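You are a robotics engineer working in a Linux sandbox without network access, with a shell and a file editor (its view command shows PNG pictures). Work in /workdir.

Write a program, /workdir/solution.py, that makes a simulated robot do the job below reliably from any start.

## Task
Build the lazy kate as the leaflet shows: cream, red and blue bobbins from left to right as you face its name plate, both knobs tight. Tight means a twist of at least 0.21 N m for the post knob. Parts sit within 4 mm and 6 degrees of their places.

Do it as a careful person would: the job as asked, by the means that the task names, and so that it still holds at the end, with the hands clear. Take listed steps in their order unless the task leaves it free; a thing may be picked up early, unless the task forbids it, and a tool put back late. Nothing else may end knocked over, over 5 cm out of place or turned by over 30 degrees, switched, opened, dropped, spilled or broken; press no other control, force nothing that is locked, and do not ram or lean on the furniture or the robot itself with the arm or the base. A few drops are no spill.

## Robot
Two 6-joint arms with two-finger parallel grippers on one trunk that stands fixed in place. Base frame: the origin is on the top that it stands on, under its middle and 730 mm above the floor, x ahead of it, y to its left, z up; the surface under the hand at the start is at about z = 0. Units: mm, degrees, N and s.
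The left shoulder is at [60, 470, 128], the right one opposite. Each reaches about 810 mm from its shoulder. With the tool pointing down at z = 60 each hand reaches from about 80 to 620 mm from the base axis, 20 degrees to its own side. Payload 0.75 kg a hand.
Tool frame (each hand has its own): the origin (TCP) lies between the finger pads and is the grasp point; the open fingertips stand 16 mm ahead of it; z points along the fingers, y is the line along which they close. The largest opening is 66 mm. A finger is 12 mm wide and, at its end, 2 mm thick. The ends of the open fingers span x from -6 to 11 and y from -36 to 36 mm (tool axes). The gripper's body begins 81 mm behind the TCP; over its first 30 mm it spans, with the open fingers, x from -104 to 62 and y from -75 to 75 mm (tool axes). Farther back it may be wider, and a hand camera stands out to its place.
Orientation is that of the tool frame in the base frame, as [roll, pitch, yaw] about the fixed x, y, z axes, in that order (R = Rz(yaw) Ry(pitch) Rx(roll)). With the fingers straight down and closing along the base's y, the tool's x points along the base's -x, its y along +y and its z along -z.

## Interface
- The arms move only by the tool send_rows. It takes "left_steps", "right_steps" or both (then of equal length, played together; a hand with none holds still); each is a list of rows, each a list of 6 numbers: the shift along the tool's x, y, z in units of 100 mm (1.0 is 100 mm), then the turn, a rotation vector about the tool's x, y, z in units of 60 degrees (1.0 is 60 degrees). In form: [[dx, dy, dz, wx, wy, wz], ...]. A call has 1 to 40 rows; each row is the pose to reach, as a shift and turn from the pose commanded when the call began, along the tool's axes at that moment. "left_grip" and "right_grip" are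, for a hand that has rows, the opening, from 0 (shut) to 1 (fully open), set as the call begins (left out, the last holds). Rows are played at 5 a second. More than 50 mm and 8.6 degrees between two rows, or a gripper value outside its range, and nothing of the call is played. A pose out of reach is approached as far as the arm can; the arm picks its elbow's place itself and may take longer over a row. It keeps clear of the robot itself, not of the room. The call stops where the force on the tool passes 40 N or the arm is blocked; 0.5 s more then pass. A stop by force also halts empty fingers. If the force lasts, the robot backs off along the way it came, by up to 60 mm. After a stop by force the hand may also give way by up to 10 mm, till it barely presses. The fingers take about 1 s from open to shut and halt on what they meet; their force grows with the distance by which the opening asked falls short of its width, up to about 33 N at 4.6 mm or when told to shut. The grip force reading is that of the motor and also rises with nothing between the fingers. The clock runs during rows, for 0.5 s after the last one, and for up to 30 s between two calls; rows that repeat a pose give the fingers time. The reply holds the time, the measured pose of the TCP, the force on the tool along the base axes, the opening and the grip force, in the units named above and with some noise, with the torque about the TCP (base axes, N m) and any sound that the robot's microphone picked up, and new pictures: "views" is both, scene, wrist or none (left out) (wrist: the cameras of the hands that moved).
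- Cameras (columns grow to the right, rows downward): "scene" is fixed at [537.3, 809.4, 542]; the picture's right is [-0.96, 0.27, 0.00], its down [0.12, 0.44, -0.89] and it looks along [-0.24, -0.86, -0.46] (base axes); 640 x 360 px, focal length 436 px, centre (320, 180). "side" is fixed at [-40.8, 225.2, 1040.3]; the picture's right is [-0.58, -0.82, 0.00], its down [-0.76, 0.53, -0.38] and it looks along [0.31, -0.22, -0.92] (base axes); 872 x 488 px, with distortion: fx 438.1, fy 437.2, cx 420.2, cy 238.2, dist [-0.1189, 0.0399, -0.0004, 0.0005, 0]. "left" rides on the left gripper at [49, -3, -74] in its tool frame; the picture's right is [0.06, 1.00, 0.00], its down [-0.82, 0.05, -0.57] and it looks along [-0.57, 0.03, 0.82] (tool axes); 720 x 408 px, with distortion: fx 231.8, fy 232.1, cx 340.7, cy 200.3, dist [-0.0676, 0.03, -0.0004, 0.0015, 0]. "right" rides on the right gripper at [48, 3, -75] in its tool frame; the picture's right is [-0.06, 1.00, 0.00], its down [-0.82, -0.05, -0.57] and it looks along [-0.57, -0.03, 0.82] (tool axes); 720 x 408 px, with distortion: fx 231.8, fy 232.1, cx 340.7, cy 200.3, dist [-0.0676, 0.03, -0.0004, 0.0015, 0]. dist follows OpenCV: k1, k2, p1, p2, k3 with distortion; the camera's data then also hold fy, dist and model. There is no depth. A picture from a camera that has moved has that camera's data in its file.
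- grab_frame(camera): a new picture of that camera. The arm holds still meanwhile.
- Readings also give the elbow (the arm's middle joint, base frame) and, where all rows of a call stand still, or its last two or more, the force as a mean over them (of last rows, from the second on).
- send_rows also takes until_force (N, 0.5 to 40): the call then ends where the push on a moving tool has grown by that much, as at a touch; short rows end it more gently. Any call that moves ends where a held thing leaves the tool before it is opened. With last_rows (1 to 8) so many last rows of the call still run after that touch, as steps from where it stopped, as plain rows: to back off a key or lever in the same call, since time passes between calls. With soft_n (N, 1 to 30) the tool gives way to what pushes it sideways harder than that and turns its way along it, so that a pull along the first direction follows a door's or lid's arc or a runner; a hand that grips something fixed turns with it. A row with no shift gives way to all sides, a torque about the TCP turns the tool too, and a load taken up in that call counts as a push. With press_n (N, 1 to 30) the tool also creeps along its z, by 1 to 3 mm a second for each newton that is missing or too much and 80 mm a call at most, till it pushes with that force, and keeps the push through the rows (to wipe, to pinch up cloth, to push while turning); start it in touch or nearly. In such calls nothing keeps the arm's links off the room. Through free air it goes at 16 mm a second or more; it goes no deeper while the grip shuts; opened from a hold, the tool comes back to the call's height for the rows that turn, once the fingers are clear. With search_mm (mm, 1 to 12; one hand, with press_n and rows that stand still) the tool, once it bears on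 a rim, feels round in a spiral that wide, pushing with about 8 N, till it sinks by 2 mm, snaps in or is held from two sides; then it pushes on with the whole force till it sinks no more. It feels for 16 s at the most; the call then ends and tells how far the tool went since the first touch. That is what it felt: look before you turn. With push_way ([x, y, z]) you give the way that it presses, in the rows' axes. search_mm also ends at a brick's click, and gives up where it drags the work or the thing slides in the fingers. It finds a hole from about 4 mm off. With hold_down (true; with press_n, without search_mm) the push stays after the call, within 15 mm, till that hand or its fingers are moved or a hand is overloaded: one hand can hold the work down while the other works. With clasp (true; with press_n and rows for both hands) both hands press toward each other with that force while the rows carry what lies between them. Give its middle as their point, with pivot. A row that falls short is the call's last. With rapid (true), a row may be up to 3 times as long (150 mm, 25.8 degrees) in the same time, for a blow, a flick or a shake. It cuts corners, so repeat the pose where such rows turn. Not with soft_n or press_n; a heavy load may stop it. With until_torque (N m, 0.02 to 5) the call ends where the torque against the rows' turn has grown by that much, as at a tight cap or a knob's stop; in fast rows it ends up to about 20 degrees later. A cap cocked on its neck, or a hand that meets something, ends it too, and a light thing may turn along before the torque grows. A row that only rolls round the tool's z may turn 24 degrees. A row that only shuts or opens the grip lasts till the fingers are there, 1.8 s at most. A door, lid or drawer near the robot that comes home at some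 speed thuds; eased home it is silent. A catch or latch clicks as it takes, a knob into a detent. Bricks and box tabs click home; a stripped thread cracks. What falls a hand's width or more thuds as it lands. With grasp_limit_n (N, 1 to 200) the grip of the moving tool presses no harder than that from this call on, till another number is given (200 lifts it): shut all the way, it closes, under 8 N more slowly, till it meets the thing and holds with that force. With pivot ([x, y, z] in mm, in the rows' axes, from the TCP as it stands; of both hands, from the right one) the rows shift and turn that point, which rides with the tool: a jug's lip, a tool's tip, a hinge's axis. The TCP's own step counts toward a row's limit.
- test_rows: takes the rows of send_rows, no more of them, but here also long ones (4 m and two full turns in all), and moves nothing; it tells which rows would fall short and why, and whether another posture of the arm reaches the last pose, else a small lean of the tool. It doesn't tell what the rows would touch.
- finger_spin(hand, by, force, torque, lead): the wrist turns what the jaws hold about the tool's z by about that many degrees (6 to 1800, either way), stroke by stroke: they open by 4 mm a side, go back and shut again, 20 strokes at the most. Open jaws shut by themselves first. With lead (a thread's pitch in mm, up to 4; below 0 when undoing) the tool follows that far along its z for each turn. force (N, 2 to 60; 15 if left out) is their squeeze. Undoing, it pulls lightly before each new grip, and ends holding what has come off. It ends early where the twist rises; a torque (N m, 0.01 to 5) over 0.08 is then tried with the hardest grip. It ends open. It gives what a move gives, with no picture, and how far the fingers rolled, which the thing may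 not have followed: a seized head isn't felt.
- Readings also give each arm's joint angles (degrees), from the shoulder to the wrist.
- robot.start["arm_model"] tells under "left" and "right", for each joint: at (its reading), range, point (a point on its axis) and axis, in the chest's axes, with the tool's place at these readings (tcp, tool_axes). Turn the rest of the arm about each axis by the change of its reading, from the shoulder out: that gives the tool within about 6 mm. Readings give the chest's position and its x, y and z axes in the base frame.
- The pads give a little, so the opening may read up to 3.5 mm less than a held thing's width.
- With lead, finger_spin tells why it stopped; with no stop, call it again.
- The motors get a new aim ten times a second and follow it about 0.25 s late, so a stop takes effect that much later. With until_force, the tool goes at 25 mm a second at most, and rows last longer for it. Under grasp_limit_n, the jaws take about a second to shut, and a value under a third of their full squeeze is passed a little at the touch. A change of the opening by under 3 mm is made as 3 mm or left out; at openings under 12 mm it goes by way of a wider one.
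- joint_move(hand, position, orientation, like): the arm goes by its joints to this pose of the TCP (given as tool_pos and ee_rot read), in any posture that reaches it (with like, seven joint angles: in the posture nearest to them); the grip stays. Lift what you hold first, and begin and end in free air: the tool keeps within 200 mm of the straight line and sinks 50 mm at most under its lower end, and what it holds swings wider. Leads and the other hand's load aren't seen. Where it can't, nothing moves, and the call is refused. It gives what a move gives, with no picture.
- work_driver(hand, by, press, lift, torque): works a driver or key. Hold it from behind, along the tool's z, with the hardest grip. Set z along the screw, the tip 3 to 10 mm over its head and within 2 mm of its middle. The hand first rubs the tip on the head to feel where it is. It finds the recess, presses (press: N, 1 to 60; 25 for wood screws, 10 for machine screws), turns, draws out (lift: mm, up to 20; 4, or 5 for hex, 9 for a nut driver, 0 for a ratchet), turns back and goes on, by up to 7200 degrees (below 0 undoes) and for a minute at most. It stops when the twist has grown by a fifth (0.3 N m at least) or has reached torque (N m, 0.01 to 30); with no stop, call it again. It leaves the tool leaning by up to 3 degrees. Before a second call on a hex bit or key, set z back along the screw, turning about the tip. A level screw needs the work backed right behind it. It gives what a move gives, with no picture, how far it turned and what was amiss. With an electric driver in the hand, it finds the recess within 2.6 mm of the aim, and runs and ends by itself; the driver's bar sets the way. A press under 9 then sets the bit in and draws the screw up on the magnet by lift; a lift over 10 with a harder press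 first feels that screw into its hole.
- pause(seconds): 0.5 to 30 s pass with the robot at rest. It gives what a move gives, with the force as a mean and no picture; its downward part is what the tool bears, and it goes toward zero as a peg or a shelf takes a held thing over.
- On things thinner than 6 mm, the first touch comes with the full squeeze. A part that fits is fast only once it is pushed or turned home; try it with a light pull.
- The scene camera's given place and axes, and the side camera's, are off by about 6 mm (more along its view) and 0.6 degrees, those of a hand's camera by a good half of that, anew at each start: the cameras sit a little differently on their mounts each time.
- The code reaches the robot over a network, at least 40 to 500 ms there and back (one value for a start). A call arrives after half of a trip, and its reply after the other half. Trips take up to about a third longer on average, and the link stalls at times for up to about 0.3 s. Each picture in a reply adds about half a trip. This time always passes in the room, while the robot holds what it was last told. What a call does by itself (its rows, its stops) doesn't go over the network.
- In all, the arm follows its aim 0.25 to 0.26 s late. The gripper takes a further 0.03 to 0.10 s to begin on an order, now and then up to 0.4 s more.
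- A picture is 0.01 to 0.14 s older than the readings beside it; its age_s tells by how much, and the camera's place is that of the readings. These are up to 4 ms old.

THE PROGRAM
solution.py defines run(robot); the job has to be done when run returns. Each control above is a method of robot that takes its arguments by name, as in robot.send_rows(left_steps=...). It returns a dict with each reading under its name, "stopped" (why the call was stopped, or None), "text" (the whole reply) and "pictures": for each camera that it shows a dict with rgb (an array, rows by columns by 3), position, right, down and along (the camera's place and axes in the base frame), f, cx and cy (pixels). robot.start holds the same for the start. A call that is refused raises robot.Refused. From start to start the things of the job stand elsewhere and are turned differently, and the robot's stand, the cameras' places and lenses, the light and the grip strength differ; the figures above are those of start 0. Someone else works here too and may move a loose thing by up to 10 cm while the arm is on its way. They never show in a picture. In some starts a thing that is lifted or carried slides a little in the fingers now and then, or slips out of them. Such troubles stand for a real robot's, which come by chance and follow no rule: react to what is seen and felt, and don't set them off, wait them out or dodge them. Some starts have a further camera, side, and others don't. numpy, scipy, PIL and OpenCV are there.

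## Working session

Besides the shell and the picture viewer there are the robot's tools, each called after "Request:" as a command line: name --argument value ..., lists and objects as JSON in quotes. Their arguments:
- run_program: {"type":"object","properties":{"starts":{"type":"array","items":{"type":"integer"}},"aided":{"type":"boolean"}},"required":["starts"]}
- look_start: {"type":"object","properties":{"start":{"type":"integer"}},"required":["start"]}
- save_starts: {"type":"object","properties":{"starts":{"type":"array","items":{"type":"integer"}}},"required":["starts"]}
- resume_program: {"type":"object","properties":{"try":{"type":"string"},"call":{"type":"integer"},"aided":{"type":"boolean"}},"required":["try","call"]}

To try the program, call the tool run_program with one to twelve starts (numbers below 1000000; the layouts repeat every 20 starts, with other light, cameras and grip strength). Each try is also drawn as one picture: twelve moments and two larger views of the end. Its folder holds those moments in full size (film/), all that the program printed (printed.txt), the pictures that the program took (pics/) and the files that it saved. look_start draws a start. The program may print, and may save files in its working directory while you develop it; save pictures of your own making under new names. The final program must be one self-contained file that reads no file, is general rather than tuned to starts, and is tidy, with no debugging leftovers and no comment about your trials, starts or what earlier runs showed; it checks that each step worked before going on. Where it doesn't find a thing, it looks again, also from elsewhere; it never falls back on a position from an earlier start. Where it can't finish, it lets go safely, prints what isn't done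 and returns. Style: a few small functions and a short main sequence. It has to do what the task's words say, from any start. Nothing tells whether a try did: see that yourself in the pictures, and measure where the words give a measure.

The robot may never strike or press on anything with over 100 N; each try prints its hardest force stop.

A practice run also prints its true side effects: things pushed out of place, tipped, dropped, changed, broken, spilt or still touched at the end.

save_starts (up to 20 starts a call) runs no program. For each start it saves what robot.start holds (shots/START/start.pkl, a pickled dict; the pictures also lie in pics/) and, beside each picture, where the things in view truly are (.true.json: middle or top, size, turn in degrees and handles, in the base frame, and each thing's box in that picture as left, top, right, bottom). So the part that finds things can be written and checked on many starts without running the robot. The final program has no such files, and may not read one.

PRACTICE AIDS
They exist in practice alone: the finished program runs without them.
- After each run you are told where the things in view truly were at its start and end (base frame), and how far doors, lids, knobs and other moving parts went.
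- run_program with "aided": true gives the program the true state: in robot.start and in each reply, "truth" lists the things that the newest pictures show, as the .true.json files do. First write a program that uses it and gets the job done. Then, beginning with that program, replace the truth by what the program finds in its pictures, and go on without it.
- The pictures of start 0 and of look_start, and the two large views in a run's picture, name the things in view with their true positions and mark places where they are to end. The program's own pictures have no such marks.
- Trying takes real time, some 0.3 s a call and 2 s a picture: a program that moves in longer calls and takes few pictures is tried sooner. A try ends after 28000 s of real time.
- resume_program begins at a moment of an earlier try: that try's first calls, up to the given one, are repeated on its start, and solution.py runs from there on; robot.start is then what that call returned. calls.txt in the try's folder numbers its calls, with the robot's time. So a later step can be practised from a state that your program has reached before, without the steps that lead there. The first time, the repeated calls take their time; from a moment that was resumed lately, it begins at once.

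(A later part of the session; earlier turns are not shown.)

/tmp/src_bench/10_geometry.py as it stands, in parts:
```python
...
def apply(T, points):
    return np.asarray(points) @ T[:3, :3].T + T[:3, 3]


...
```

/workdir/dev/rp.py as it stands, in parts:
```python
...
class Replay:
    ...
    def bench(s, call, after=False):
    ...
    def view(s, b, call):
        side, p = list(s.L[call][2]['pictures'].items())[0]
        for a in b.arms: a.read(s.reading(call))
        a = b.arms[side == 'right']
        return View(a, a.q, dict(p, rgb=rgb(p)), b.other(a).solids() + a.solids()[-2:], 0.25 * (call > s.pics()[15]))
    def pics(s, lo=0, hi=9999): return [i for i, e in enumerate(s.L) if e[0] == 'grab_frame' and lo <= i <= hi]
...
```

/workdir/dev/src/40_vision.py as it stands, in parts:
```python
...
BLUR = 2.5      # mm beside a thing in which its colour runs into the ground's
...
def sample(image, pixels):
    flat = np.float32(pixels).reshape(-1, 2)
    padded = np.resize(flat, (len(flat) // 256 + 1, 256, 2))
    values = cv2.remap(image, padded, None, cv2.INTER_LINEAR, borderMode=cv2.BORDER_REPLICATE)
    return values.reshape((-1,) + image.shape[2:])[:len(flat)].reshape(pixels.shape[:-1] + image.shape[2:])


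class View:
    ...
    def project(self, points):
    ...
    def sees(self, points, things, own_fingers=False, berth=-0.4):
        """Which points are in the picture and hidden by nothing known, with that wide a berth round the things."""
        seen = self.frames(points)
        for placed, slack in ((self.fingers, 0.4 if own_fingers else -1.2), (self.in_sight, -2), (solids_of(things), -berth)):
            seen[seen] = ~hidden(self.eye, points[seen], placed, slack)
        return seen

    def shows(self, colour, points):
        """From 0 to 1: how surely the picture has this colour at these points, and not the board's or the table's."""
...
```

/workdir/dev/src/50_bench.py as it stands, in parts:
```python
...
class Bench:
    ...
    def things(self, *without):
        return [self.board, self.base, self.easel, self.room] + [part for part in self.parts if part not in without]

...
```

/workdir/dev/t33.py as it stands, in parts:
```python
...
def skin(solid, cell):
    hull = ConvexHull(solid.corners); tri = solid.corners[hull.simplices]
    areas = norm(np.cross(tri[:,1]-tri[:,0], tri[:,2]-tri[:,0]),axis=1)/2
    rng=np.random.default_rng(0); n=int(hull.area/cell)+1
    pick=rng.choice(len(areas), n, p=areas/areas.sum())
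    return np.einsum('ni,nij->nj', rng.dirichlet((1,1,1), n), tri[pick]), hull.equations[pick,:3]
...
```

```bash
cd /workdir/dev; cat src/70_work.py; cat logwrap.py; cat m2.py
```

```text
# ---------------------------------------------------------------- taking and leaving

def carry(arm, T, pace=15.0, **options):
    """Move the part in the hand straight to a pose."""
    arm.move(T @ inv(arm.grip), pace, **options)


def holds(arm, part):
    return -5.5 < arm.opening - part.width < 3


def check_hold(arm, part):
    if not holds(arm, part):
        raise Trouble('the %s is not in the %s hand' % (part.name, arm.side))


def confirm(bench, arm, part):
    """Refit a loose part with a picture from where the hand is.  Gives the correction."""
    before, others, view = part.T, bench.things(part), bench.look(arm)
    try_pose([view] + nearest_views(part.views, before[:3, 3], others, 3), part, before, others, (3, 3, 1, 3, 3, 3), (12, 8, 5, 3, 2))
    share, count = support([view], part, others + [part])
    say('confirm', part.name, share, count, gap(part.T, before))
    least, part.seen_twice = 0.3 if part.seen_twice else part.sure, False
    if share < least or count < 15:
        part.T = before
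        raise Trouble('the %s is not where it was' % part.name)
    return part.T @ inv(before)


def pick_up(bench, plan):
    """Grip the part and lift it; False if it lies so differently that the plan no longer holds."""
    part, arm, stance = plan.part, plan.arm, plan.take
    bench.travel(arm, arm.joints(backed(stance.T @ plan.grasp)), stance.opening)
    source = confirm(bench, arm, part) @ stance.T
    if norm(gap(source, stance.T)[:3]) > 5 or norm((source - stance.T)[:3, 2]) > 0.15:
        return False
    tool = source @ plan.grasp
    arm.move(backed(tool, 0.2), 12)
    arm.settle(backed(tool, 0.2), 1.5, 2)
    arm.move(tool, 5, touching=True)
    miss = gap(tool, arm.tool())[:3]
    if norm(miss) > 3:
        arm.move(shifted(tool, miss * min(1, 6 / norm(miss))), 5, touching=True)
    left = gap(tool, arm.tool())[:3]
    arm.set_opening(0)
    say('grip', miss, left, arm.opening)
    check_hold(arm, part)
    arm.load, arm.grip = part, pose(apply(inv(arm.tool()), source[:3, 3]) * (1, 0, 1), plan.grasp[:3, :3].T)
    roof = Obstacles(bench.easel.placed())
    lift = next((z for z in (LIFT, 30) if roof.clearance(part.placed(shifted(source, Z * z))) > 8), 20)
    arm.move(shifted(arm.tool(), Z * lift), 7)
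    check_hold(arm, part)
    return True


def let_go(arm, opening):
    arm.load = None
    arm.set_opening(opening)
    arm.move(backed(arm.tool()), 10)


def set_down(bench, arm, stance):
    part = arm.load
    bench.travel(arm, arm.joints(shifted(stance.T, Z * LIFT) @ inv(arm.grip)))
    measure(bench, arm, [bench.look(arm)])
    carry(arm, shifted(stance.T, Z * 8))
    carry(arm, shifted(stance.T, Z * -2), 4, touching=True)
    let_go(arm, stance.opening)
    part.T, part.views = stance.T, [bench.look(arm)]


def restage(bench, plan):
    """Move a part to where it can be gripped better."""
    if pick_up(bench, plan):
        set_down(bench, plan.arm, plan.leave)


def put_aside(bench, arm):
    """Set the part in the hand down on the board: the way it lies best, or else the way it is held."""
    part = arm.load
    for R in (*part.rests, part.T[:3, :3]):
        spots = free_spots(bench, part, R)[:16]
        goals = [(drop / 3, shifted(T, Z * drop)) for spot in spots for T in part.alike(spot) for drop in (0, 10)]
        if goals and (stance := leaving_stance(bench, arm, goals, spots[0][2, 3] + LIFT)):
            return set_down(bench, arm, stance)


def draw_nearer(bench, plan):
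    """Press the open fingertips on the far edge of the rail and draw it toward the robot."""
    rail, arm, start, end = plan.part, plan.arm, plan.take.T, plan.leave.T
    bench.travel(arm, arm.joints(backed(start)), MAX_OPENING)
    confirm(bench, arm, rail)
    arm.move(shifted(start, Z * 8), 10)
    arm.move(shifted(start, Z * -4), 4, touching=True)
    say('press', gap(arm.tool(), start))
    arm.move(shifted(end, Z * -4), 4, touching=True)
    say('pulled', gap(arm.tool(), end))
    arm.move(shifted(arm.tool(), Z * 15), 5)
    arm.move(backed(arm.tool()))
    rail.T = shifted(rail.T, gap(end, start)[:3])
    bench.find_again(rail)


# ---------------------------------------------------------------- fitting

STROKE = 150    # the wrist turns from -STROKE to STROKE degrees
TIGHT = 0.3     # N m; well over the 0.21 that is asked for


def play_of(mates):
    """The spreads of rods or posts that may lean in their holes."""
    return {mate: pivoted(mate.T, at_height(mate.T, BASE_TOP - 10)[:3, 3], UPRIGHT, (0.4, 0.4, 0.3, 1, 1, 0.5)) for mate in mates}


def measure(bench, arm, views, mates=()):
    """Fit the part in the hand, the base and the part's mates.  Gives how well the views agree."""
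    part, tool, base = arm.load, arm.tool(), bench.base.T
    held, others = part.T, bench.things(part)
    pad = apply(tool, (4, 0, 10))
    spread, fits = pivoted(held, pad, tool[:3, :3], (5, 1, 5, 1, 8, 1)), []
    guesses = [pose(pad - Z * drop, turn(tool[:3, 1] * swing)) @ shifted(held, -pad) for drop in (0, 10) for swing in (0, 12, -12, 25, -25)]
    for guess in guesses + [held @ pose(Z * 6, UPSIDE_DOWN)] * (part.name == 'knob'):
        share, T = try_pose(views, part, guess, others, spread, (14, 10, 7, 5, 3, 2))
        fits.append((share - 0.05 * bool(fits), T))
        if fits[0][0] > CLEAR:
            break
    part.T = max(fits, key=lambda fit: fit[0])[1]
    adjust(views, others + [part], {part: spread, bench.base: on_table(0.7, 0.2), **play_of(mates)}, (8, 5, 3, 2, 2))
    for each in bench.parts:
        if each.fitted and each not in mates:
            each.T = bench.base.T @ inv(base) @ each.T
    arm.hold(part)
    share = support(views, part, others + [part])[0]
    say('measure', share, len(fits), gap(part.T, held), 'base', gap(bench.base.T, base)[[0, 1, 5]], support(views, bench.base, others + [part])[0])
    return share


def lined_up(bench, part, y):
    """The seat as the mates truly stand, turned as nearly like the part as may be."""
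    seat, mates = bench.seat(part, y), bench.mates(part, y)
    if mates:
        tops = np.array([apply(mate.T, Z * 77) for mate in mates])
        seat = pose((*tops.mean(0)[:2], seat[2, 3]), seat[:3, :3])
        if len(mates) > 1:
            seat[:3, :3] = turn(Z * (heading_of(tops[0] - tops[1]) + 90))
    seat = min(part.alike(seat), key=lambda T: norm(gap(T, part.T)[3:]))
    return nudge(seat, np.r_[0, 0, 0, 0, 0, gap(part.T, seat)[5]]) if len(part.spins) > 4 else seat


def watch(bench, arm, y, stance, headings):
    """Bring the other hand's camera to see, from the side, where the part is to go in."""
    part, mates = arm.load, bench.mates(arm.load, y)
    down = stance.T @ inv(arm.grip)
    ways = [at_height(down, z) for z in np.linspace(down[2, 3], arm.tool()[2, 3], 4)] + [backed(down)]
    swept = [pair for T in ways for pair in arm.solids(arm.joints(T), MAX_OPENING)]
    mouth = np.r_[stance.T[:2, 3], part.entry + part.corners[:, 2].min() + 3]
    unlike = [heading_of(down[:3, 1]) - 90] * 2 + headings[-1:]
    return bench.look_at(bench.other(arm), mouth, 0.25, subject=[part, bench.base, *mates], keep_clear=swept, unlike=unlike, slopes=(15, 30, 45))


def line_up(bench, arm, y, stance, headings):
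    """Bring the part in the hand to just above its mouth; False if it has slid or is not seen well."""
    part, helper, grip = arm.load, bench.other(arm), arm.grip
    side = watch(bench, arm, y, stance, headings)
    say('watch', side and side.eye, side and side.heading - heading_of(arm.tool()[:3, 1]) + 90)
    headings += [side.heading] if side else []
    for moves in range(5):
        check_hold(arm, part)
        before = part.T
        share = measure(bench, arm, [bench.look(arm)] + ([bench.look(helper) if moves else side] if side else []), bench.mates(part, y))
        if share < 0.35 or norm(gap(arm.grip, grip)[3:]) > 6 or norm(gap(arm.grip, grip)[:3]) > 10:
            return False
        hover = at_height(lined_up(bench, part, y), part.entry + 4)
        miss = gap(hover, part.T)
        off = norm(miss[:2]) + abs(miss[5]) * RAD * part.corners[:, 1].max() / 2
        if moves and norm(gap(part.T, before)[:3]) < 1.5 and off < 0.6 + 0.2 * moves:
            break
        carry(arm, hover, 8)
        arm.settle(hover @ inv(arm.grip), 0.8)
    return True


def sink(arm, T, pace, slack):
    """Lower the part in the hand toward a pose, and tell whether it gets within `slack` of that height."""
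    carry(arm, T, pace, touching=True)
    say('sink', T[2, 3], gap(arm.load.T, T))
    return arm.load.T[2, 3] < T[2, 3] + slack


def on_both_studs(bench, arm, goal):
    """Ease the rail down a little, and look whether both ends have gone on: with one end off, it would jam further down."""
    rail = arm.load
    any(sink(arm, at_height(goal, rail.entry - depth), 3, depth - 4) for depth in (5, 7.5, 10))
    measure(bench, arm, [bench.look(each) for each in bench.arms])
    say('ends', apply(rail.T, np.outer(POST_HOLES, Y))[:, 2])
    return apply(rail.T, np.outer(POST_HOLES, Y))[:, 2].max() < rail.entry - 2


def lower(bench, arm, y, stance):
    """Slide the part home from just above its mouth and let go; False if it sticks."""
    part, height = arm.load, stance.T[2, 3]
    goal = lined_up(bench, part, y)
    if not (on_both_studs(bench, arm, goal) if part.name == 'rail' else sink(arm, at_height(goal, part.entry - 9), 3, 4.5)):
        return False
    goal[:2, 3] = bench.seat(part, y)[:2, 3]
    ways = np.array([0 * X, X, -X, Y, -Y]) * 3
    any(sink(arm, shifted(at_height(goal, part.entry - 18), way), 3, 5) for way in ways)
    depth, slack = (3, 7) if height <= part.seat else (0, 15)
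    if not any(sink(arm, shifted(at_height(goal, height - depth), way), 7, slack) for way in ways):
        return False
    let_go(arm, stance.opening)
    return True


def twist_of(arm, reply):
    """The torque with which the thing in the hand resists a clockwise turn."""
    return -np.dot(reply[arm.side + '_wrist_torque'], arm.tool()[:3, 2])


def over_knob(knob, heading):
    return pose((*knob.T[:2, 3], knob.seat + 11.5), pointing(heading, 0))


def regrip(bench, arm, knob, angle, inset):
    """Open, wind the wrist back to an angle, see where the knob is, and shut on it with its axis at tool x = inset."""
    arm.set_opening(45)
    arm.roll(angle, 20)
    before = knob.T
    share, T = try_pose([bench.look(arm)], knob, before, bench.things(knob), (3, 3, 2, 0.3, 0.3, 0.1), (12, 8, 5, 3, 2))
    knob.T = T if share > SURE else before
    say('regrip', share, gap(T, before)[:3], T[2, 3])
    arm.settle(over_knob(knob, heading_of(arm.tool()[:3, 1]) - 90) @ pose(-X * inset), 1.2, 3)
    arm.set_opening(0)
    check_hold(arm, knob)


def tighten(bench, arm, knob, free):
    """Turn on in small steps with the middle of the pads; whether the twist gets to TIGHT over `free`."""
    regrip(bench, arm, knob, -30, 4)
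    start, twists = arm.tool()[:3, 3], [0, 0]
    while min(twists[-2:]) < TIGHT:
        slipping = arm.opening < knob.width - 3 or norm(arm.tool()[:3, 3] - start) > 3.5
        if slipping or len(twists) > 24 or (len(twists) > 10 and max(twists) < 0.1):
            break
        twists.append(twist_of(arm, arm.roll(arm.aim[5] + np.clip((TIGHT - twists[-1]) * 20, 1.5, 4), 5)) - free)
    say('tighten', np.array(twists[2:]) * 100, free * 100, arm.opening, arm.tool()[:3, 3] - start, (inv(arm.tool()) @ knob.T)[:3, 3])
    return min(twists[-2:]) >= TIGHT


def turn_down(bench, arm, knob):
    """Turn a knob that sits on its stud, stroke by stroke, until it is tight."""
    free = [0.04]
    for _ in range(14):
        regrip(bench, arm, knob, -STROKE, 0.5)
        reply = arm.roll(STROKE, 12, until_torque=0.12)
        say('stroke', arm.q[5], twist_of(arm, reply) * 100, arm.opening, arm.tool()[:3, 3] - knob.T[:3, 3])
        if not reply['stopped']:
            free.append(twist_of(arm, reply))
        elif tighten(bench, arm, knob, np.clip(np.median(free), 0, 0.1)):
            return let_go(arm, 45)
    raise Trouble('a knob does not come tight')


def screw_on(bench, arm, y):
    """Start the knob on its stud from just above it and turn it tight; False if it does not take."""
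    knob, goal = arm.load, lined_up(bench, arm.load, y)
    carry(arm, at_height(goal, knob.entry - 10), 3, touching=True)
    say('on stud', gap(knob.T, goal)[:3])
    bench.park(bench.other(arm))
    arm.roll(STROKE, 12, until_torque=0.25)
    say('started', gap(knob.T, goal)[:3])
    if knob.T[2, 3] > knob.entry - 4.5:
        return False
    arm.load, knob.T = None, at_height(goal, knob.T[2, 3])
    turn_down(bench, arm, knob)
    return True


def screw_on_again(bench, knob):
    """Go back to a knob that has been left on its stud, and turn it tight."""
    arm = min(bench.arms, key=lambda arm: norm((arm.root - knob.T)[:3, 3]))
    over = over_knob(knob, heading_of((knob.T - arm.root)[:3, 3]))
    bench.travel(arm, arm.joints(backed(over)), 45)
    confirm(bench, arm, knob)
    arm.move(over, 8)
    turn_down(bench, arm, knob)


def insert(bench, arm, y):
    """Put the part in the hand into or onto its place."""
    part, headings = arm.load, []
    for _ in range(5):
        bench.park(bench.other(arm))
        stance = leaving_stance(bench, arm, seat_goals(part, bench.seat(part, y)), part.entry + HOVER)
        if not stance:
            break
        bench.travel(arm, arm.joints(at_height(stance.T, part.entry + HOVER) @ inv(arm.grip)))
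        if line_up(bench, arm, y, stance, headings):
            if screw_on(bench, arm, y) if part.name == 'knob' else lower(bench, arm, y, stance):
                return
        carry(arm, at_height(part.T, part.entry + HOVER), 7)
    raise Trouble('the %s does not go into its place' % part.name)


def is_seated(bench, part, y, views):
    """Whether the views show the part in its place; they also show how its mates lean now."""
    seat, others, before = bench.seat(part, y), bench.things(part), part.T
    share, T = try_pose(views, part, seat, others, (2, 2, 2, 1, 1, 1), (9, 6, 4, 3, 2))
    part.fitted = share > SURE and norm(gap(T, seat)[:2]) < 4 and abs(gap(T, seat)[2]) < 3
    if not part.fitted:
        part.T = before
    elif mates := bench.mates(part, y):
        adjust(views, others + [part], play_of(mates), (12, 8, 5, 3, 2), [part, bench.base])
    say('seated', share, gap(T, seat), [(apply(m.T, Z * 77) - seat[:3, 3])[:2].round(1) for m in bench.mates(part, y)])
    return part.fitted


def is_stuck(bench, part, views):
    """Whether the views show the part somewhere between its mouth and its seat."""
    before = part.T
    heights = np.arange(part.entry, part.seat, -8)
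    share, T = max((try_pose(views, part, at_height(before, z), bench.things(part), (3, 3, 4, 5, 5, 3)) for z in heights), key=lambda fit: fit[0])
    say('stuck', share, T[:3, 3])
    part.T, part.views = T if share > 0.55 else before, views
    return share > 0.55




# ---------------------------------------------------------------- DEV
import pickle, time, traceback
job = run
np.set_printoptions(precision=2, suppress=True, linewidth=200)
class Log:
    def __init__(s, robot):
        s._r = robot; s.start = robot.start; s.Refused = robot.Refused; s.log = [('start', {}, s._strip(robot.start))]; s.trace = []
    def _strip(s, r):
        r = dict(r)
        if r.get('pictures'):
            r['pictures'] = {c: {k: v for k, v in p.items() if k != 'rgb'} for c, p in r['pictures'].items()}
        return r
    def now(s): return next(r['time'] for _, _, r in s.log[::-1] if 'time' in r)
    def __getattr__(s, n):
        f = getattr(s._r, n)
        def g(**kw):
            r = f(**kw); s.log.append((n, kw, s._strip(r))); return r
        return g
    def note(s, **kw): s.log[-1][2].setdefault('note', {}).update(kw)
    def save(s):
        pickle.dump(s.log, open('log.pkl', 'wb')); open('trace.txt', 'w').write('\n'.join(s.trace) + '\n')
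def run(robot):
    robot = Log(robot)
    try: main(robot)
    except Exception: robot.trace.append(traceback.format_exc()[-1500:]); print(traceback.format_exc()[-200:])
    finally: robot.save()
ROBOT = []
def say(*a):
    if isinstance(a[0], str) and a[0] == 'begin': return ROBOT.append(a[1])
    t = ' '.join('%.2f' % x if isinstance(x, float) else str(np.round(x, 1)) if isinstance(x, np.ndarray) else str(x) for x in a)
    r = ROBOT[0]; r.trace.append('%d t%.0f %s' % (len(r.log) - 1, r.now(), t))
    if len(ROBOT) > 1: r.note(**{'state': state(ROBOT[1])})
def state(b):
    return dict(board=b.board.T, base=b.base.T, arms=[dict(error=a.error, green=a.green, sag=a.sag.copy(), way=a.way.copy(), aim=a.aim.copy(), grip=a.grip, load=b.parts.index(a.load) if a.load in b.parts else None) for a in b.arms],
                parts=[(p.name, p.T, p.fitted) for p in b.parts])

DROP = dict(rod=0.25, whorl=0.25, bobbin=0.3, post=0.4, rail=0.5, knob=0.35)
def main(robot):
    """Practice only: lets go of some parts in mid-carry to exercise the recovery."""
    ROBOT.append(robot)
    rng = np.random.default_rng(int(abs(robot.start['left_tool_pos'][0] * 10 + robot.start['right_tool_pos'][1] * 1000)))
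    send, done, plan = Arm.send, set(), {}
    def dropping(arm, aims, opening=None, **options):
        part = arm.load
        if part and id(part) not in done and not part.fitted:
            if id(part) not in plan:
                plan[id(part)] = rng.choice([0, 1, 1, 2, 2]) if rng.random() < DROP[part.name.split()[-1]] else -1
            if plan[id(part)] == 0 and len(aims) > 5 and (abs(part.T[0, 3] - ROBOT[1].base.T[0, 3]) > 12 or part.T[2, 3] > part.entry + 15):
                done.add(id(part))
                send(arm, aims[:rng.integers(4, len(aims))], opening)
                at = part.T[:3, 3]
                robot.send_rows(**{arm.side + '_steps': [[0] * 6] * 6, arm.side + '_grip': min(1, (part.width + 10) / 66)})
                arm.read(robot.send_rows(**{arm.side + '_steps': [[0] * 6] * 6, arm.side + '_grip': 0}))
                say('INJECT', part.name, at, arm.opening)
                arm.aim = arm.q.copy()
                raise Trouble('injected drop')
            if len(aims) > 5: plan[id(part)] -= 1
        return send(arm, aims, opening, **options)
    Arm.send = dropping
    job(robot)
```

```bash
cd /workdir/dev; cat rp.py; cat tr.sh; cat resume.py; cat x2.py; cat t47.py; ls /workdir; ls /workdir/runs 2>/dev/null | tail -20
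```

```text
from devlib import *
exec(source(99))
def say(*a): print(*[round(x, 2) if isinstance(x, float) else x for x in a])
def make_part(n):
    return Bobbin(n.split()[0]) if 'bobbin' in n else dict(rod=Rod, whorl=Whorl, post=Post, rail=Rail, knob=Knob)[n]()
class Replay:
    def __init__(s, run):
        s.L = load(run); s.run = run
    def state(s, call, after=False):
        idx = range(call, len(s.L)) if after else range(call, -1, -1)
        return next(s.L[i][2]['note']['state'] for i in idx if 'state' in s.L[i][2].get('note', {}))
    def reading(s, call): return next(s.L[i][2] for i in range(call, -1, -1) if 'left_ee_rot' in s.L[i][2])
    def bench(s, call, after=False):
        b = Bench(Fake(s.L[0][2])); st = s.state(call, after)
        b.board.T = b.easel.T = st['board']; b.base.T = st['base']
        for n, T, f in st['parts']:
            p = make_part(n); p.T, p.fitted = T, f; b.parts.append(p)
        for a, d in zip(b.arms, st['arms']):
            a.error, a.green, a.sag, a.way, a.aim, a.grip = d['error'], d['green'], d['sag'], d['way'], d['aim'], d['grip']
            a.load = b.parts[d['load']] if d['load'] is not None else None
            a.read(s.reading(call))
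        return b
    def view(s, b, call):
        side, p = list(s.L[call][2]['pictures'].items())[0]
        for a in b.arms: a.read(s.reading(call))
        a = b.arms[side == 'right']
        return View(a, a.q, dict(p, rgb=rgb(p)), b.other(a).solids() + a.solids()[-2:], 0.25 * (call > s.pics()[15]))
    def pics(s, lo=0, hi=9999): return [i for i, e in enumerate(s.L) if e[0] == 'grab_frame' and lo <= i <= hi]
    def survey(s, b): return [s.view(b, i) for i in s.pics()[:16]]
def shot(R, call, name=None, after=True, scale=2, size=(460, 400), plain=False):
    try: b = R.bench(call, after)
    except StopIteration: b = R.bench(call)
    v = R.view(b, call); loads = [a.load for a in b.arms if a.load]
    im = cv2.resize(v.rgb, None, fx=scale, fy=scale, interpolation=cv2.INTER_CUBIC) if plain else draw(v, [b.base] + b.parts, scale, b.things())
    at = loads[0].T[:3, 3] if loads else v.tool[:3, 3] + v.tool[:3, 2] * 40
    if name is not None: at = np.array(name, float)
    im = crop(v, im, at, *size, scale).copy(); cv2.putText(im, '%s %d' % (R.run[:11], call), (4, 16), 0, 0.5, (255, 255, 0), 1)
    return im
if __name__ == '__main__':
    R = Replay(sys.argv[1]); plain = 'p' in sys.argv[2:]; full = 'f' in sys.argv[2:]; calls = []
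    for a in sys.argv[2:]:
        if '-' in a: calls += R.pics(*map(int, a.split('-')))
        elif a.isdigit(): calls.append(int(a))
    sheet([shot(R, c, plain=plain, **(dict(scale=1, size=(720, 408)) if full else {})) for c in calls], min(2 if full else 3, len(calls)))
def why(b, arm, part, T, G, opening):
    """Names the closest obstacle for each key pose."""
    out = []
    named = [(t.name + str(i), pair) for t in b.things(part) for i, pair in enumerate(t.placed())] + [('robot', p) for p in b.other(arm).solids()]
    tool = T @ G
    for P in (tool, backed(tool), shifted(tool, Z * 45)):
        q = arm.joints(P); S = arm.solids(q, opening)
        d = sorted((Obstacles([pair]).clearance([s], 15), n, k) for n, pair in named for k, s in enumerate(S))[:3]
        out.append(('' if arm.allows(q) else 'LIMIT %s ' % q.round()) + ' '.join('%s/%d:%.1f' % (n, k, c) for c, n, k in d if c < 15))
    return ' | '.join(out)
#!/bin/bash
# short trace: tr.sh RUN [from-call [to-call]]
awk -v a=${2:-0} -v b=${3:-99999} '($1+0>=a && $1+0<=b)' /workdir/runs/$1/trace.txt | sed 's/  */ /g; s/\[ /[/g; s/ \]/]/g; s/ t[0-9]* / /' | cut -c1-150
# python3 resume.py RUN STATECALL tail.py  -> solution.py; prints the call to resume from
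import sys, base64, zlib
from rp import *
run, call = sys.argv[1], int(sys.argv[2]); R = Replay(run); st = R.state(call)
start = {k: v for k, v in R.L[0][2].items() if k in ('arm_model', 'chest position')}
last = max(i for i in range(call + 1) if 'left_ee_rot' in R.L[i][2]); start.update({k: v for k, v in R.L[last][2].items() if k not in ('pictures', 'note')})
blob = base64.b64encode(zlib.compress(pickle.dumps((start, st)))).decode()
m = open('m1.py').read(); m = m[:m.index('def main')]
open('/workdir/solution.py', 'w').write(source() + open('logwrap.py').read() + m + '''
def restore(robot):
    import base64, zlib
    start, st = pickle.loads(zlib.decompress(base64.b64decode(%r)))
    robot.start = dict(start, **{k: v for k, v in robot.start.items() if k != 'pictures'}); robot.log[0] = ('start', {}, robot.start)
    b = Bench(robot); b.board.T = b.easel.T = st['board']; b.base.T = st['base']
    for n, T, f in st['parts']:
        p = Bobbin(n.split()[0]) if 'bobbin' in n else dict(rod=Rod, whorl=Whorl, post=Post, rail=Rail, knob=Knob)[n](); p.T, p.fitted = T, f; b.parts.append(p)
    for a, d in zip(b.arms, st['arms']):
        a.error, a.green, a.sag, a.way, a.aim, a.grip = d['error'], d['green'], d['sag'], d['way'], d['aim'], d['grip']
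        a.load = b.parts[d['load']] if d['load'] is not None else None
    ROBOT.extend([robot, b]); say('restored'); return b
def of(b, name): return sorted([p for p in b.parts if p.name == name], key=lambda p: -p.T[1, 3])
''' % blob + open(sys.argv[3]).read())
print('resume at', call)
def main(robot):
    b = restore(robot); arm = next(a for a in b.arms if a.load); rail = arm.load; headings = []
    for trial in range(8):
        goal = lined_up(b, rail, 0)
        offs = [(apply(m.T, Z*77) - apply(rail.T, Y*132*np.sign((m.T[1,3]-rail.T[1,3])*rail.T[1,1])))[:2].round(1) for m in sorted(b.mates(rail, 0), key=lambda m: -m.T[1,3])]
        ok = on_both_studs(b, arm, goal)
        print(trial, ok, *offs, apply(rail.T, np.outer(POST_HOLES, Y))[:, 2].round(1))
        carry(arm, at_height(rail.T, rail.entry + HOVER), 7)
        b.park(b.other(arm))
        stance = leaving_stance(b, arm, seat_goals(rail, b.seat(rail, 0)), rail.entry + HOVER)
        b.travel(arm, arm.joints(at_height(stance.T, rail.entry + HOVER) @ inv(arm.grip)))
        if not line_up(b, arm, 0, stance, headings): print('no line up')
from rp import *
ims=[]
for run,c in [a.split(':') for a in sys.argv[1:]]:
    R=Replay(run); c=int(c); b=R.bench(c)
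    notes=[l for l in open('/workdir/runs/%s/trace.txt'%run) if l.startswith('%d '%c)]
    part=b.parts[-1]; views=[R.view(b,k) for k in R.pics(0,c)[-2:]]
    for v in views: v.lenience=part.lenience
    others=b.things(part); at=part.T[:3,3]; L=level(part)
    s,T=best_pose(views,part,L,at,others); part.T=T
    r,w=skin_match(views,part,others); ob=Obstacles(solids_of(others))
    print(run,c,part.name,at.round(),'-> %.2f'%s,T[:3,3].round(),T[:3,2].round(2),'col %.2f %.2f'%(r[0]/w,colouring(views,part,others)), 'sup %.2f %d'%support(views,part,b.things()),'air',[round(ob.clearance(part.placed(shifted(T,-Z*f)),25)+f,1) for f in (0,4)], len(nearest_views(views,at,others)))
    ims+=[crop(v,draw(v,[part],2,b.things()),T[:3,3],560,380,2) for v in views]
sheet(ims,2)
dev
pics
runs
shots
solution.py
start0
020_start112
020_start114
020_start116
020_start117
020_start118
021_start105
022_start120
022_start122
022_start125
022_start128
022_start129
022_start131
022_start135
022_start139
023_start120
023_start122
023_start128
023_start129
023_start131
023_start135
```

```bash
cd /workdir/dev; cat sm.py; cat util.py
```

```text
# summary of runs: troubles, low scores
import sys, glob, re
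for d in sorted(glob.glob('/workdir/runs/%s*' % sys.argv[1])):
    L = open(d + '/trace.txt').read().split('\n'); out = []; part = ''; last = None
    for l in L:
        w = l.split()
        if len(w) < 3 or not w[0].isdigit(): continue
        if w[2] == 'PLAN':
            part = w[3]
            if 'pick_up' not in l: out.append('%s %s:%s' % (w[0], part, re.search('restage|draw_nearer|look_again', l)[0]))
        if w[2] in ('TROUBLE', 'LOST'):
            t = ' '.join(w[3:]).replace('the ', '')
            t = 'moved' if 'not where' in t else 'slip' if 'left tool' in t else 'nogrip' if 'not in' in t else t[:70]
            if (w[0], t) != last: out.append('%s %s:%s' % (w[0], part, t))
            last = (w[0], t)
        if w[2] == 'seated' and float(w[3]) < 0.55: out.append('%s %s:seated%s' % (w[0], part, w[3]))
        if w[2] == 'stuck': out.append('%s stuck%s' % (w[0], w[3]))
        if w[2] == 'measure' and float(w[3]) < 0.45: out.append('%s %s:meas%s' % (w[0], part, w[3]))
        if w[2] == 'confirm' and 0.35 < (s := float([x for x in w[3:] if re.match(r'\d\.\d\d', x)][0])) < 0.58: out.append('%s %s:conf%.2f' % (w[0], part, s))
        if w[2] == 'closer' and (s := float([x for x in w[3:] if re.match(r'\d\.\d\d', x)][0])) < 0.55: out.append('%s %s:closer%.2f' % (w[0], w[3], s))
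    print(d.split('start')[1], '|', '; '.join(out), '| tighten x%d' % sum('tighten' in l for l in L))
import pickle, glob, json, os, re, cv2, numpy as np
def load(run):
    d = run if run.startswith('/') else '/workdir/runs/' + run
    L = pickle.load(open(d + '/log.pkl', 'rb'))
    js = {}
    for f in sorted(glob.glob(d + '/pics/*.json')):
        if 'true' in f: continue
        j = json.load(open(f)); cam = f.split('_')[-1][:-5]
        js.setdefault((cam, tuple(j['position']), j.get('age_s')), []).append(f[:-5] + '.png')
    for n, kw, r in L:
        for c, p in (r.get('pictures') or {}).items():
            k = (c, tuple(np.round(p['position'], 1)), p.get('age_s'))
            if js.get(k): p['file'] = js[k].pop(0)
    return L
def rgb(p): return cv2.imread(p['file'])[:, :, ::-1].copy()
def sheet(ims, cols, path='/tmp/a.png', scale=1):
    ims = [cv2.resize(i, None, fx=scale, fy=scale, interpolation=cv2.INTER_AREA if scale < 1 else cv2.INTER_CUBIC) if scale != 1 else i for i in ims]
    h, w = max(i.shape[0] for i in ims), max(i.shape[1] for i in ims)
    ims = [np.pad(i, ((0, h - i.shape[0]), (0, w - i.shape[1]), (0, 0))) for i in ims]
    while len(ims) % cols: ims.append(ims[0] * 0)
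    cv2.imwrite(path, np.vstack([np.hstack(ims[i:i + cols]) for i in range(0, len(ims), cols)])[:, :, ::-1])
def sub(f, a, b):
    f = glob.glob('/workdir/dev/src/' + f + '*')[0] if f[0].isdigit() else f
    s = open(f).read(); assert s.count(a) == 1, (f, a, s.count(a)); open(f, 'w').write(s.replace(a, b))
```

```bash
cd /workdir/dev; export OMP_NUM_THREADS=1; ./tr.sh 023_start120 100 260; echo; ./tr.sh 023_start135 270 420
```

```text
109 closer rod 0.62 [381.4 -28.2 12.4] -0.00
109 found rod 0.90 [381.4 -28.2 12.4] 0.00
109 PLAN rod pick_up right 0.03 [400. -204.5 85.6] [309.4 20.6 93.]
111 confirm rod 0.76 98 [-0. 0. -0.3 0. 0.2 -0.4]
115 grip [0.5 0.4 0.3] [0.5 0.4 0.3] 6.70
121 watch [153.2 162.5 163.9] -103.94
122 measure 0.74 1 [0.4 2.4 6.9 0.8 -0.1 -0.] base [-0. -0.2 -0.] 0.96
125 measure 0.70 1 [-0.1 -0.5 3.1 0.1 -0. -0.1] base [0.2 0.1 -0.] 0.95
132 watch [109.7 69.2 165.6] -73.23
133 measure 0.73 1 [1.1 1.9 -2.5 2.4 -1. -0.] base [-0.1 0. 0.] 0.96
137 measure 0.69 1 [-0.9 -0.9 -6.8 -0.2 -0. -0.] base [0. -0. -0.] 0.94
143 measure 0.74 1 [0.4 0.8 0.3 0.7 -0.2 -0.] base [0.1 0.2 0.] 0.95
147 measure 0.72 1 [-0. 0.1 0.3 0. 0. 0.] base [-0. 0.1 -0.] 0.96
148 sink 110.00 [-0.6 -0.3 0.7 -0.1 0.2 0.1]
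149 sink 101.00 [-0.8 -0.9 2. 0.1 0.2 0.3]
150 sink 90.00 [0.9 0.3 3.9 0.3 0. -0.2]
154 seated 0.77 [-1.1 -1.3 -1.5 1.4 -1.1 -0.] []
158 PLAN rod restage right 6.83 [381.4 -28.2 12.4] [470.8 -38.8 13.]
160 confirm rod 0.85 79 [-1. 2. 2.4 -0.4 0.5 -0.1]
165 grip [0.7 -0.4 -1.] [0.7 -0.4 -1.] 0.00
165 TROUBLE the rod is not in the right hand
184 closer rod 0.54 [377.7 -26.5 12.9] -0.01
184 found rod 0.88 [377.7 -26.5 12.9] 0.01
184 PLAN rod restage right 7.64 [377.7 -26.5 12.9] [470.8 -38.8 13.]
186 confirm rod 0.40 80 [-0.1 0.8 0.3 -1.3 0. 0.]
190 grip [-0.1 0.1 -1.6] [-0.1 0.1 -1.6] 0.00
190 TROUBLE the rod is not in the right hand
209 closer rod 0.54 [376.9 -27.1 12.6] -0.01
209 found rod 0.91 [376.9 -27.1 12.6] 0.01
209 LOST a rod lies where no hand can grip it

272 watch [209.2 79.9 346.6] -118.59
273 measure 0.73 1 [-0.9 -0.5 -0.2 -0.5 0.3 -0.1] base [-0.2 -0. -0.1] 0.90
277 measure 0.75 1 [0.3 0.4 0.1 -0.2 0.2 -0.] base [0. -0. -0.] 0.91
278 sink 166.00 [-1.4 1. 0.5 0.3 0.2 0.2]
279 sink 157.00 [-0.6 1.3 1.4 0.4 0.2 0.2]
280 sink 67.00 [0. 1.3 1.2 0.4 -0. 0.]
284 seated 0.78 [-0.5 0.3 0.6 -0.2 -0.4 -0.] [array([-0.2, 0.2])]
286 PLAN cream bobbin pick_up left 0.68 [333.1 280. 54.6] [306.1 91.8 98.]
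288 confirm cream bobbin 0.84 200 [-0.1 0.3 0.6 -0.5 -0.1 -0.1]
292 grip [-0.2 0.2 -0.6] [-0.2 0.2 -0.6] 54.00
296 INJECT cream bobbin [291.6 124.6 334.9] 0.00
296 TROUBLE injected drop
318 closer cream bobbin 0.08 [265.3 213.3 35.1] -0.07
396 closer cream bobbin 0.20 [265.6 213.7 36.8] 0.01
396 LOST a cream bobbin is nowhere to be seen
```

```bash
cd /workdir/dev; export OMP_NUM_THREADS=1; cat > t51.py <<'E'
from rp import *
R=Replay('023_start135'); b=R.bench(396); part=b.parts[-1]; print(part.name, part.T.round(2))
for c in R.pics(296,396):
    v=R.view(b,c); others=b.things(part)
    pts=apply(part.T,part.skin[:,:3]); n=part.skin[:,3:]@part.T[:3,:3].T
    d=norm(v.eye-pts,axis=1); f=((v.eye-pts)*n).sum(1)/d
    seen=(f>0.4)&(abs(part.skin[:,2])<36); seen[seen]=v.sees(pts[seen],others,berth=BLUR)
    if seen.sum()>20:
        t=sample(v.tone,v.project(pts[seen]))
        print(c,v.arm.side,seen.sum(),'d',d.mean().round(),*[np.percentile(t[:,k],[10,50,90]).round(2) for k in range(3)], 'cream %.2f table %.2f'%(v.shows('cream',pts[seen]).mean(), v.shows('table',pts[seen]).mean()))
E
python3 t51.py; python3 t47.py 023_start135:318 023_start135:396
```

```text
whorl [[  1.     0.    -0.01 305.47]
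 [ -0.     1.     0.   -51.94]
 [  0.01  -0.     1.    47.57]
 [  0.     0.     0.     1.  ]]
301 left 69 d 323.0 [0.46 0.5  0.54] [-0.37 -0.23 -0.19] [-0.55 -0.19 -0.08] cream 0.00 table 0.00
303 left 49 d 298.0 [0.47 0.5  0.54] [-0.33 -0.21 -0.18] [-0.45 -0.16 -0.09] cream 0.00 table 0.00
307 left 55 d 379.0 [0.45 0.48 0.53] [-0.43 -0.21 -0.16] [-0.51 -0.14  0.07] cream 0.00 table 0.00
310 left 60 d 327.0 [0.43 0.49 0.56] [-0.36 -0.21 -0.17] [-0.66 -0.23 -0.17] cream 0.00 table 0.00
324 left 64 d 348.0 [0.47 0.49 0.5 ] [-0.33 -0.2  -0.17] [-0.39 -0.15 -0.08] cream 0.00 table 0.00
326 left 54 d 313.0 [0.47 0.48 0.49] [-0.27 -0.19 -0.16] [-0.22 -0.14 -0.08] cream 0.00 table 0.00
332 left 69 d 338.0 [0.48 0.49 0.51] [-0.37 -0.22 -0.18] [-0.63 -0.39 -0.3 ] cream 0.00 table 0.00
336 left 43 d 599.0 [0.44 0.47 0.48] [-0.36 -0.28 -0.15] [-0.37 -0.18  0.12] cream 0.00 table 0.00
341 right 42 d 332.0 [0.45 0.46 0.47] [-0.27 -0.15 -0.13] [-0.16  0.04  0.11] cream 0.00 table 0.00
343 right 59 d 300.0 [0.44 0.46 0.48] [-0.26 -0.15 -0.12] [-0.14 -0.02  0.04] cream 0.00 table 0.00
347 right 57 d 313.0 [0.36 0.38 0.42] [-0.15 -0.06 -0.03] [-0.31  0.06  0.18] cream 0.02 table 0.04
349 right 54 d 307.0 [0.45 0.46 0.47] [-0.26 -0.15 -0.13] [-0.37 -0.2  -0.11] cream 0.00 table 0.00
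351 right 80 d 459.0 [0.42 0.45 0.59] [-0.52 -0.17 -0.12] [-1.03 -0.25 -0.06] cream 0.00 table 0.00
353 right 84 d 525.0 [0.45 0.49 0.55] [-0.54 -0.32 -0.16] [-0.64 -0.3   0.07] cream 0.00 table 0.00
362 left 55 d 303.0 [0.46 0.47 0.49] [-0.27 -0.17 -0.15] [-0.16 -0.1  -0.04] cream 0.00 table 0.00
364 left 43 d 340.0 [0.47 0.5  0.51] [-0.32 -0.22 -0.18] [-0.46 -0.19 -0.12] cream 0.00 table 0.00
366 left 29 d 350.0 [0.47 0.5  0.61] [-0.56 -0.21 -0.18] [-0.91 -0.3  -0.13] cream 0.00 table 0.00
368 left 41 d 320.0 [0.47 0.48 0.51] [-0.36 -0.2  -0.17] [-0.6  -0.39 -0.32] cream 0.00 table 0.00
375 right 83 d 451.0 [0.48 0.5  0.58] [-0.39 -0.21 -0.18] [-0.97 -0.19 -0.08] cream 0.00 table 0.00
377 right 58 d 326.0 [0.45 0.46 0.47] [-0.29 -0.17 -0.13] [-0.26 -0.12  0.  ] cream 0.00 table 0.00
379 right 54 d 299.0 [0.44 0.46 0.47] [-0.28 -0.15 -0.12] [-0.09 -0.02  0.04] cream 0.00 table 0.00
381 right 21 d 284.0 [0.46 0.49 0.5 ] [-0.3  -0.2  -0.17] [-0.51 -0.2  -0.08] cream 0.00 table 0.00
383 right 56 d 309.0 [0.33 0.36 0.39] [-0.12 -0.04 -0.01] [-0.17  0.18  0.29] cream 0.12 table 0.13
385 right 59 d 296.0 [0.44 0.45 0.48] [-0.26 -0.14 -0.12] [-0.43 -0.21 -0.11] cream 0.00 table 0.00
387 right 82 d 447.0 [0.41 0.44 0.58] [-0.52 -0.16 -0.09] [-0.79 -0.11  0.11] cream 0.00 table 0.01
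023_start135 318 cream bobbin [265. 213.  35.] -> 0.12 [265. 214.  38.] [0.87 0.5  0.  ] col 0.13 0.23 sup 0.52 305 air [np.float64(0.6), np.float64(1.2)] 2
023_start135 396 whorl [305. -52.  48.] -> 0.00 [305. -52.  47.] [0. 0. 1.] col 0.73 1.00 sup 0.51 10 air [np.float64(-4.1), np.float64(-0.2)] 0
```

View /tmp/a.png

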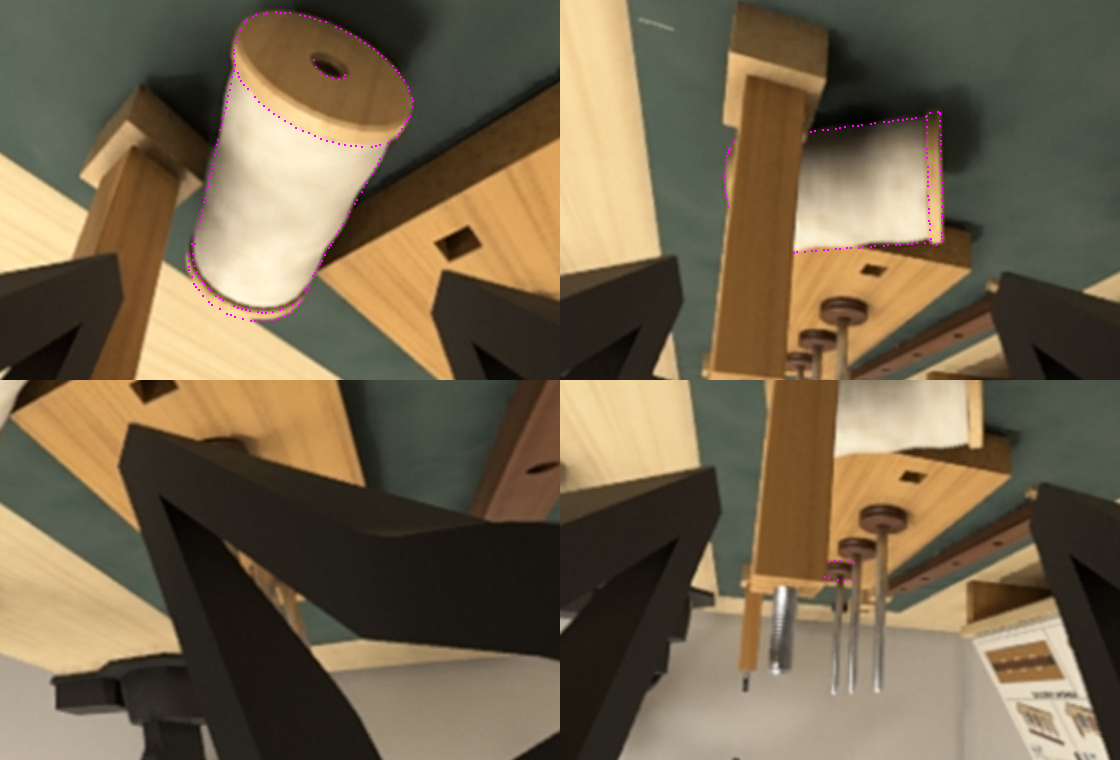

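```bash
cd /workdir/dev; export OMP_NUM_THREADS=1; sed -i "s/b=R.bench(396)/b=R.bench(318)/" t51.py; python3 t51.py
```

```text
cream bobbin [[ -0.05  -0.49   0.87 265.26]
 [ -0.06   0.87   0.48 213.31]
 [ -1.    -0.03  -0.07  35.09]
 [  0.     0.     0.     1.  ]]
301 left 85 d 249.0 [0.18 0.21 0.27] [-0.11 -0.05 -0.01] [0.2  0.73 0.93] cream 0.28 table 0.79
303 left 211 d 266.0 [0.14 0.18 0.25] [-0.1  -0.01  0.01] [0.38 0.94 1.03] cream 0.14 table 0.68
307 left 45 d 201.0 [0.13 0.19 0.21] [-0.04 -0.01  0.01] [0.69 0.94 1.05] cream 0.06 table 0.68
310 left 178 d 237.0 [0.19 0.2  0.21] [-0.05 -0.03 -0.01] [0.49 0.65 0.85] cream 0.30 table 0.85
314 left 186 d 190.0 [0.15 0.18 0.19] [-0.02 -0.01  0.02] [0.76 0.93 1.02] cream 0.04 table 0.66
317 left 144 d 238.0 [0.16 0.19 0.23] [-0.08 -0.01  0.01] [-0.44  0.78  0.99] cream 0.22 table 0.54
322 left 160 d 364.0 [0.16 0.18 0.22] [-0.05 -0.01  0.01] [0.23 0.92 1.  ] cream 0.21 table 0.63
324 left 211 d 342.0 [0.15 0.18 0.25] [-0.09 -0.01  0.01] [0.36 0.95 1.03] cream 0.14 table 0.66
326 left 210 d 331.0 [0.14 0.18 0.28] [-0.13 -0.01  0.01] [0.07 0.95 1.03] cream 0.20 table 0.60
332 left 96 d 300.0 [0.16 0.2  0.26] [-0.1  -0.03  0.01] [0.21 0.71 0.94] cream 0.34 table 0.73
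334 left 186 d 378.0 [0.15 0.18 0.2 ] [-0.02 -0.01  0.01] [0.75 0.92 1.  ] cream 0.04 table 0.67
336 left 194 d 387.0 [0.16 0.18 0.22] [-0.07 -0.01  0.01] [-0.32  0.82  0.97] cream 0.22 table 0.55
341 right 180 d 453.0 [0.09 0.2  0.31] [-0.16 -0.03  0.02] [-0.06  0.85  1.03] cream 0.17 table 0.49
345 right 104 d 489.0 [0.16 0.22 0.31] [-0.18 -0.05  0.  ] [-0.35  0.54  0.86] cream 0.29 table 0.56
347 right 94 d 492.0 [0.14 0.16 0.28] [-0.12  0.01  0.04] [0.11 0.89 0.95] cream 0.17 table 0.49
349 right 191 d 467.0 [0.12 0.2  0.32] [-0.17 -0.02  0.03] [-0.13  0.85  1.  ] cream 0.17 table 0.49
353 right 125 d 769.0 [0.16 0.21 0.33] [-0.22 -0.04  0.01] [0.11 0.6  0.88] cream 0.27 table 0.63
358 left 184 d 351.0 [0.1  0.16 0.22] [-0.05 -0.01  0.03] [0.4  1.02 1.08] cream 0.16 table 0.51
360 left 185 d 350.0 [0.13 0.18 0.28] [-0.11 -0.01  0.01] [0.15 0.97 1.05] cream 0.20 table 0.61
362 left 209 d 342.0 [0.12 0.18 0.29] [-0.13 -0.01  0.01] [0.13 0.98 1.06] cream 0.19 table 0.57
368 left 33 d 306.0 [0.17 0.21 0.28] [-0.12 -0.05 -0.  ] [0.19 0.67 0.94] cream 0.35 table 0.78
370 left 202 d 376.0 [0.16 0.18 0.2 ] [-0.03 -0.01  0.01] [0.67 0.9  0.99] cream 0.06 table 0.68
372 left 180 d 366.0 [0.15 0.18 0.21] [-0.05 -0.01  0.01] [0.15 0.9  1.03] cream 0.20 table 0.60
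377 right 203 d 436.0 [0.14 0.18 0.31] [-0.17 -0.02  0.03] [-0.16  0.78  0.9 ] cream 0.19 table 0.51
381 right 162 d 483.0 [0.15 0.21 0.32] [-0.19 -0.03  0.02] [-0.25  0.73  0.94] cream 0.22 table 0.53
385 right 110 d 445.0 [0.13 0.19 0.34] [-0.2  -0.01  0.04] [-0.38  0.84  0.97] cream 0.18 table 0.43
389 right 50 d 740.0 [0.14 0.18 0.31] [-0.19 -0.01  0.02] [0.23 0.8  0.91] cream 0.16 table 0.55
392 left 186 d 189.0 [0.15 0.18 0.2 ] [-0.02 -0.    0.01] [0.71 0.87 0.96] cream 0.06 table 0.69
395 left 144 d 239.0 [0.16 0.19 0.23] [-0.09 -0.01  0.01] [-0.44  0.76  0.97] cream 0.24 table 0.55
```

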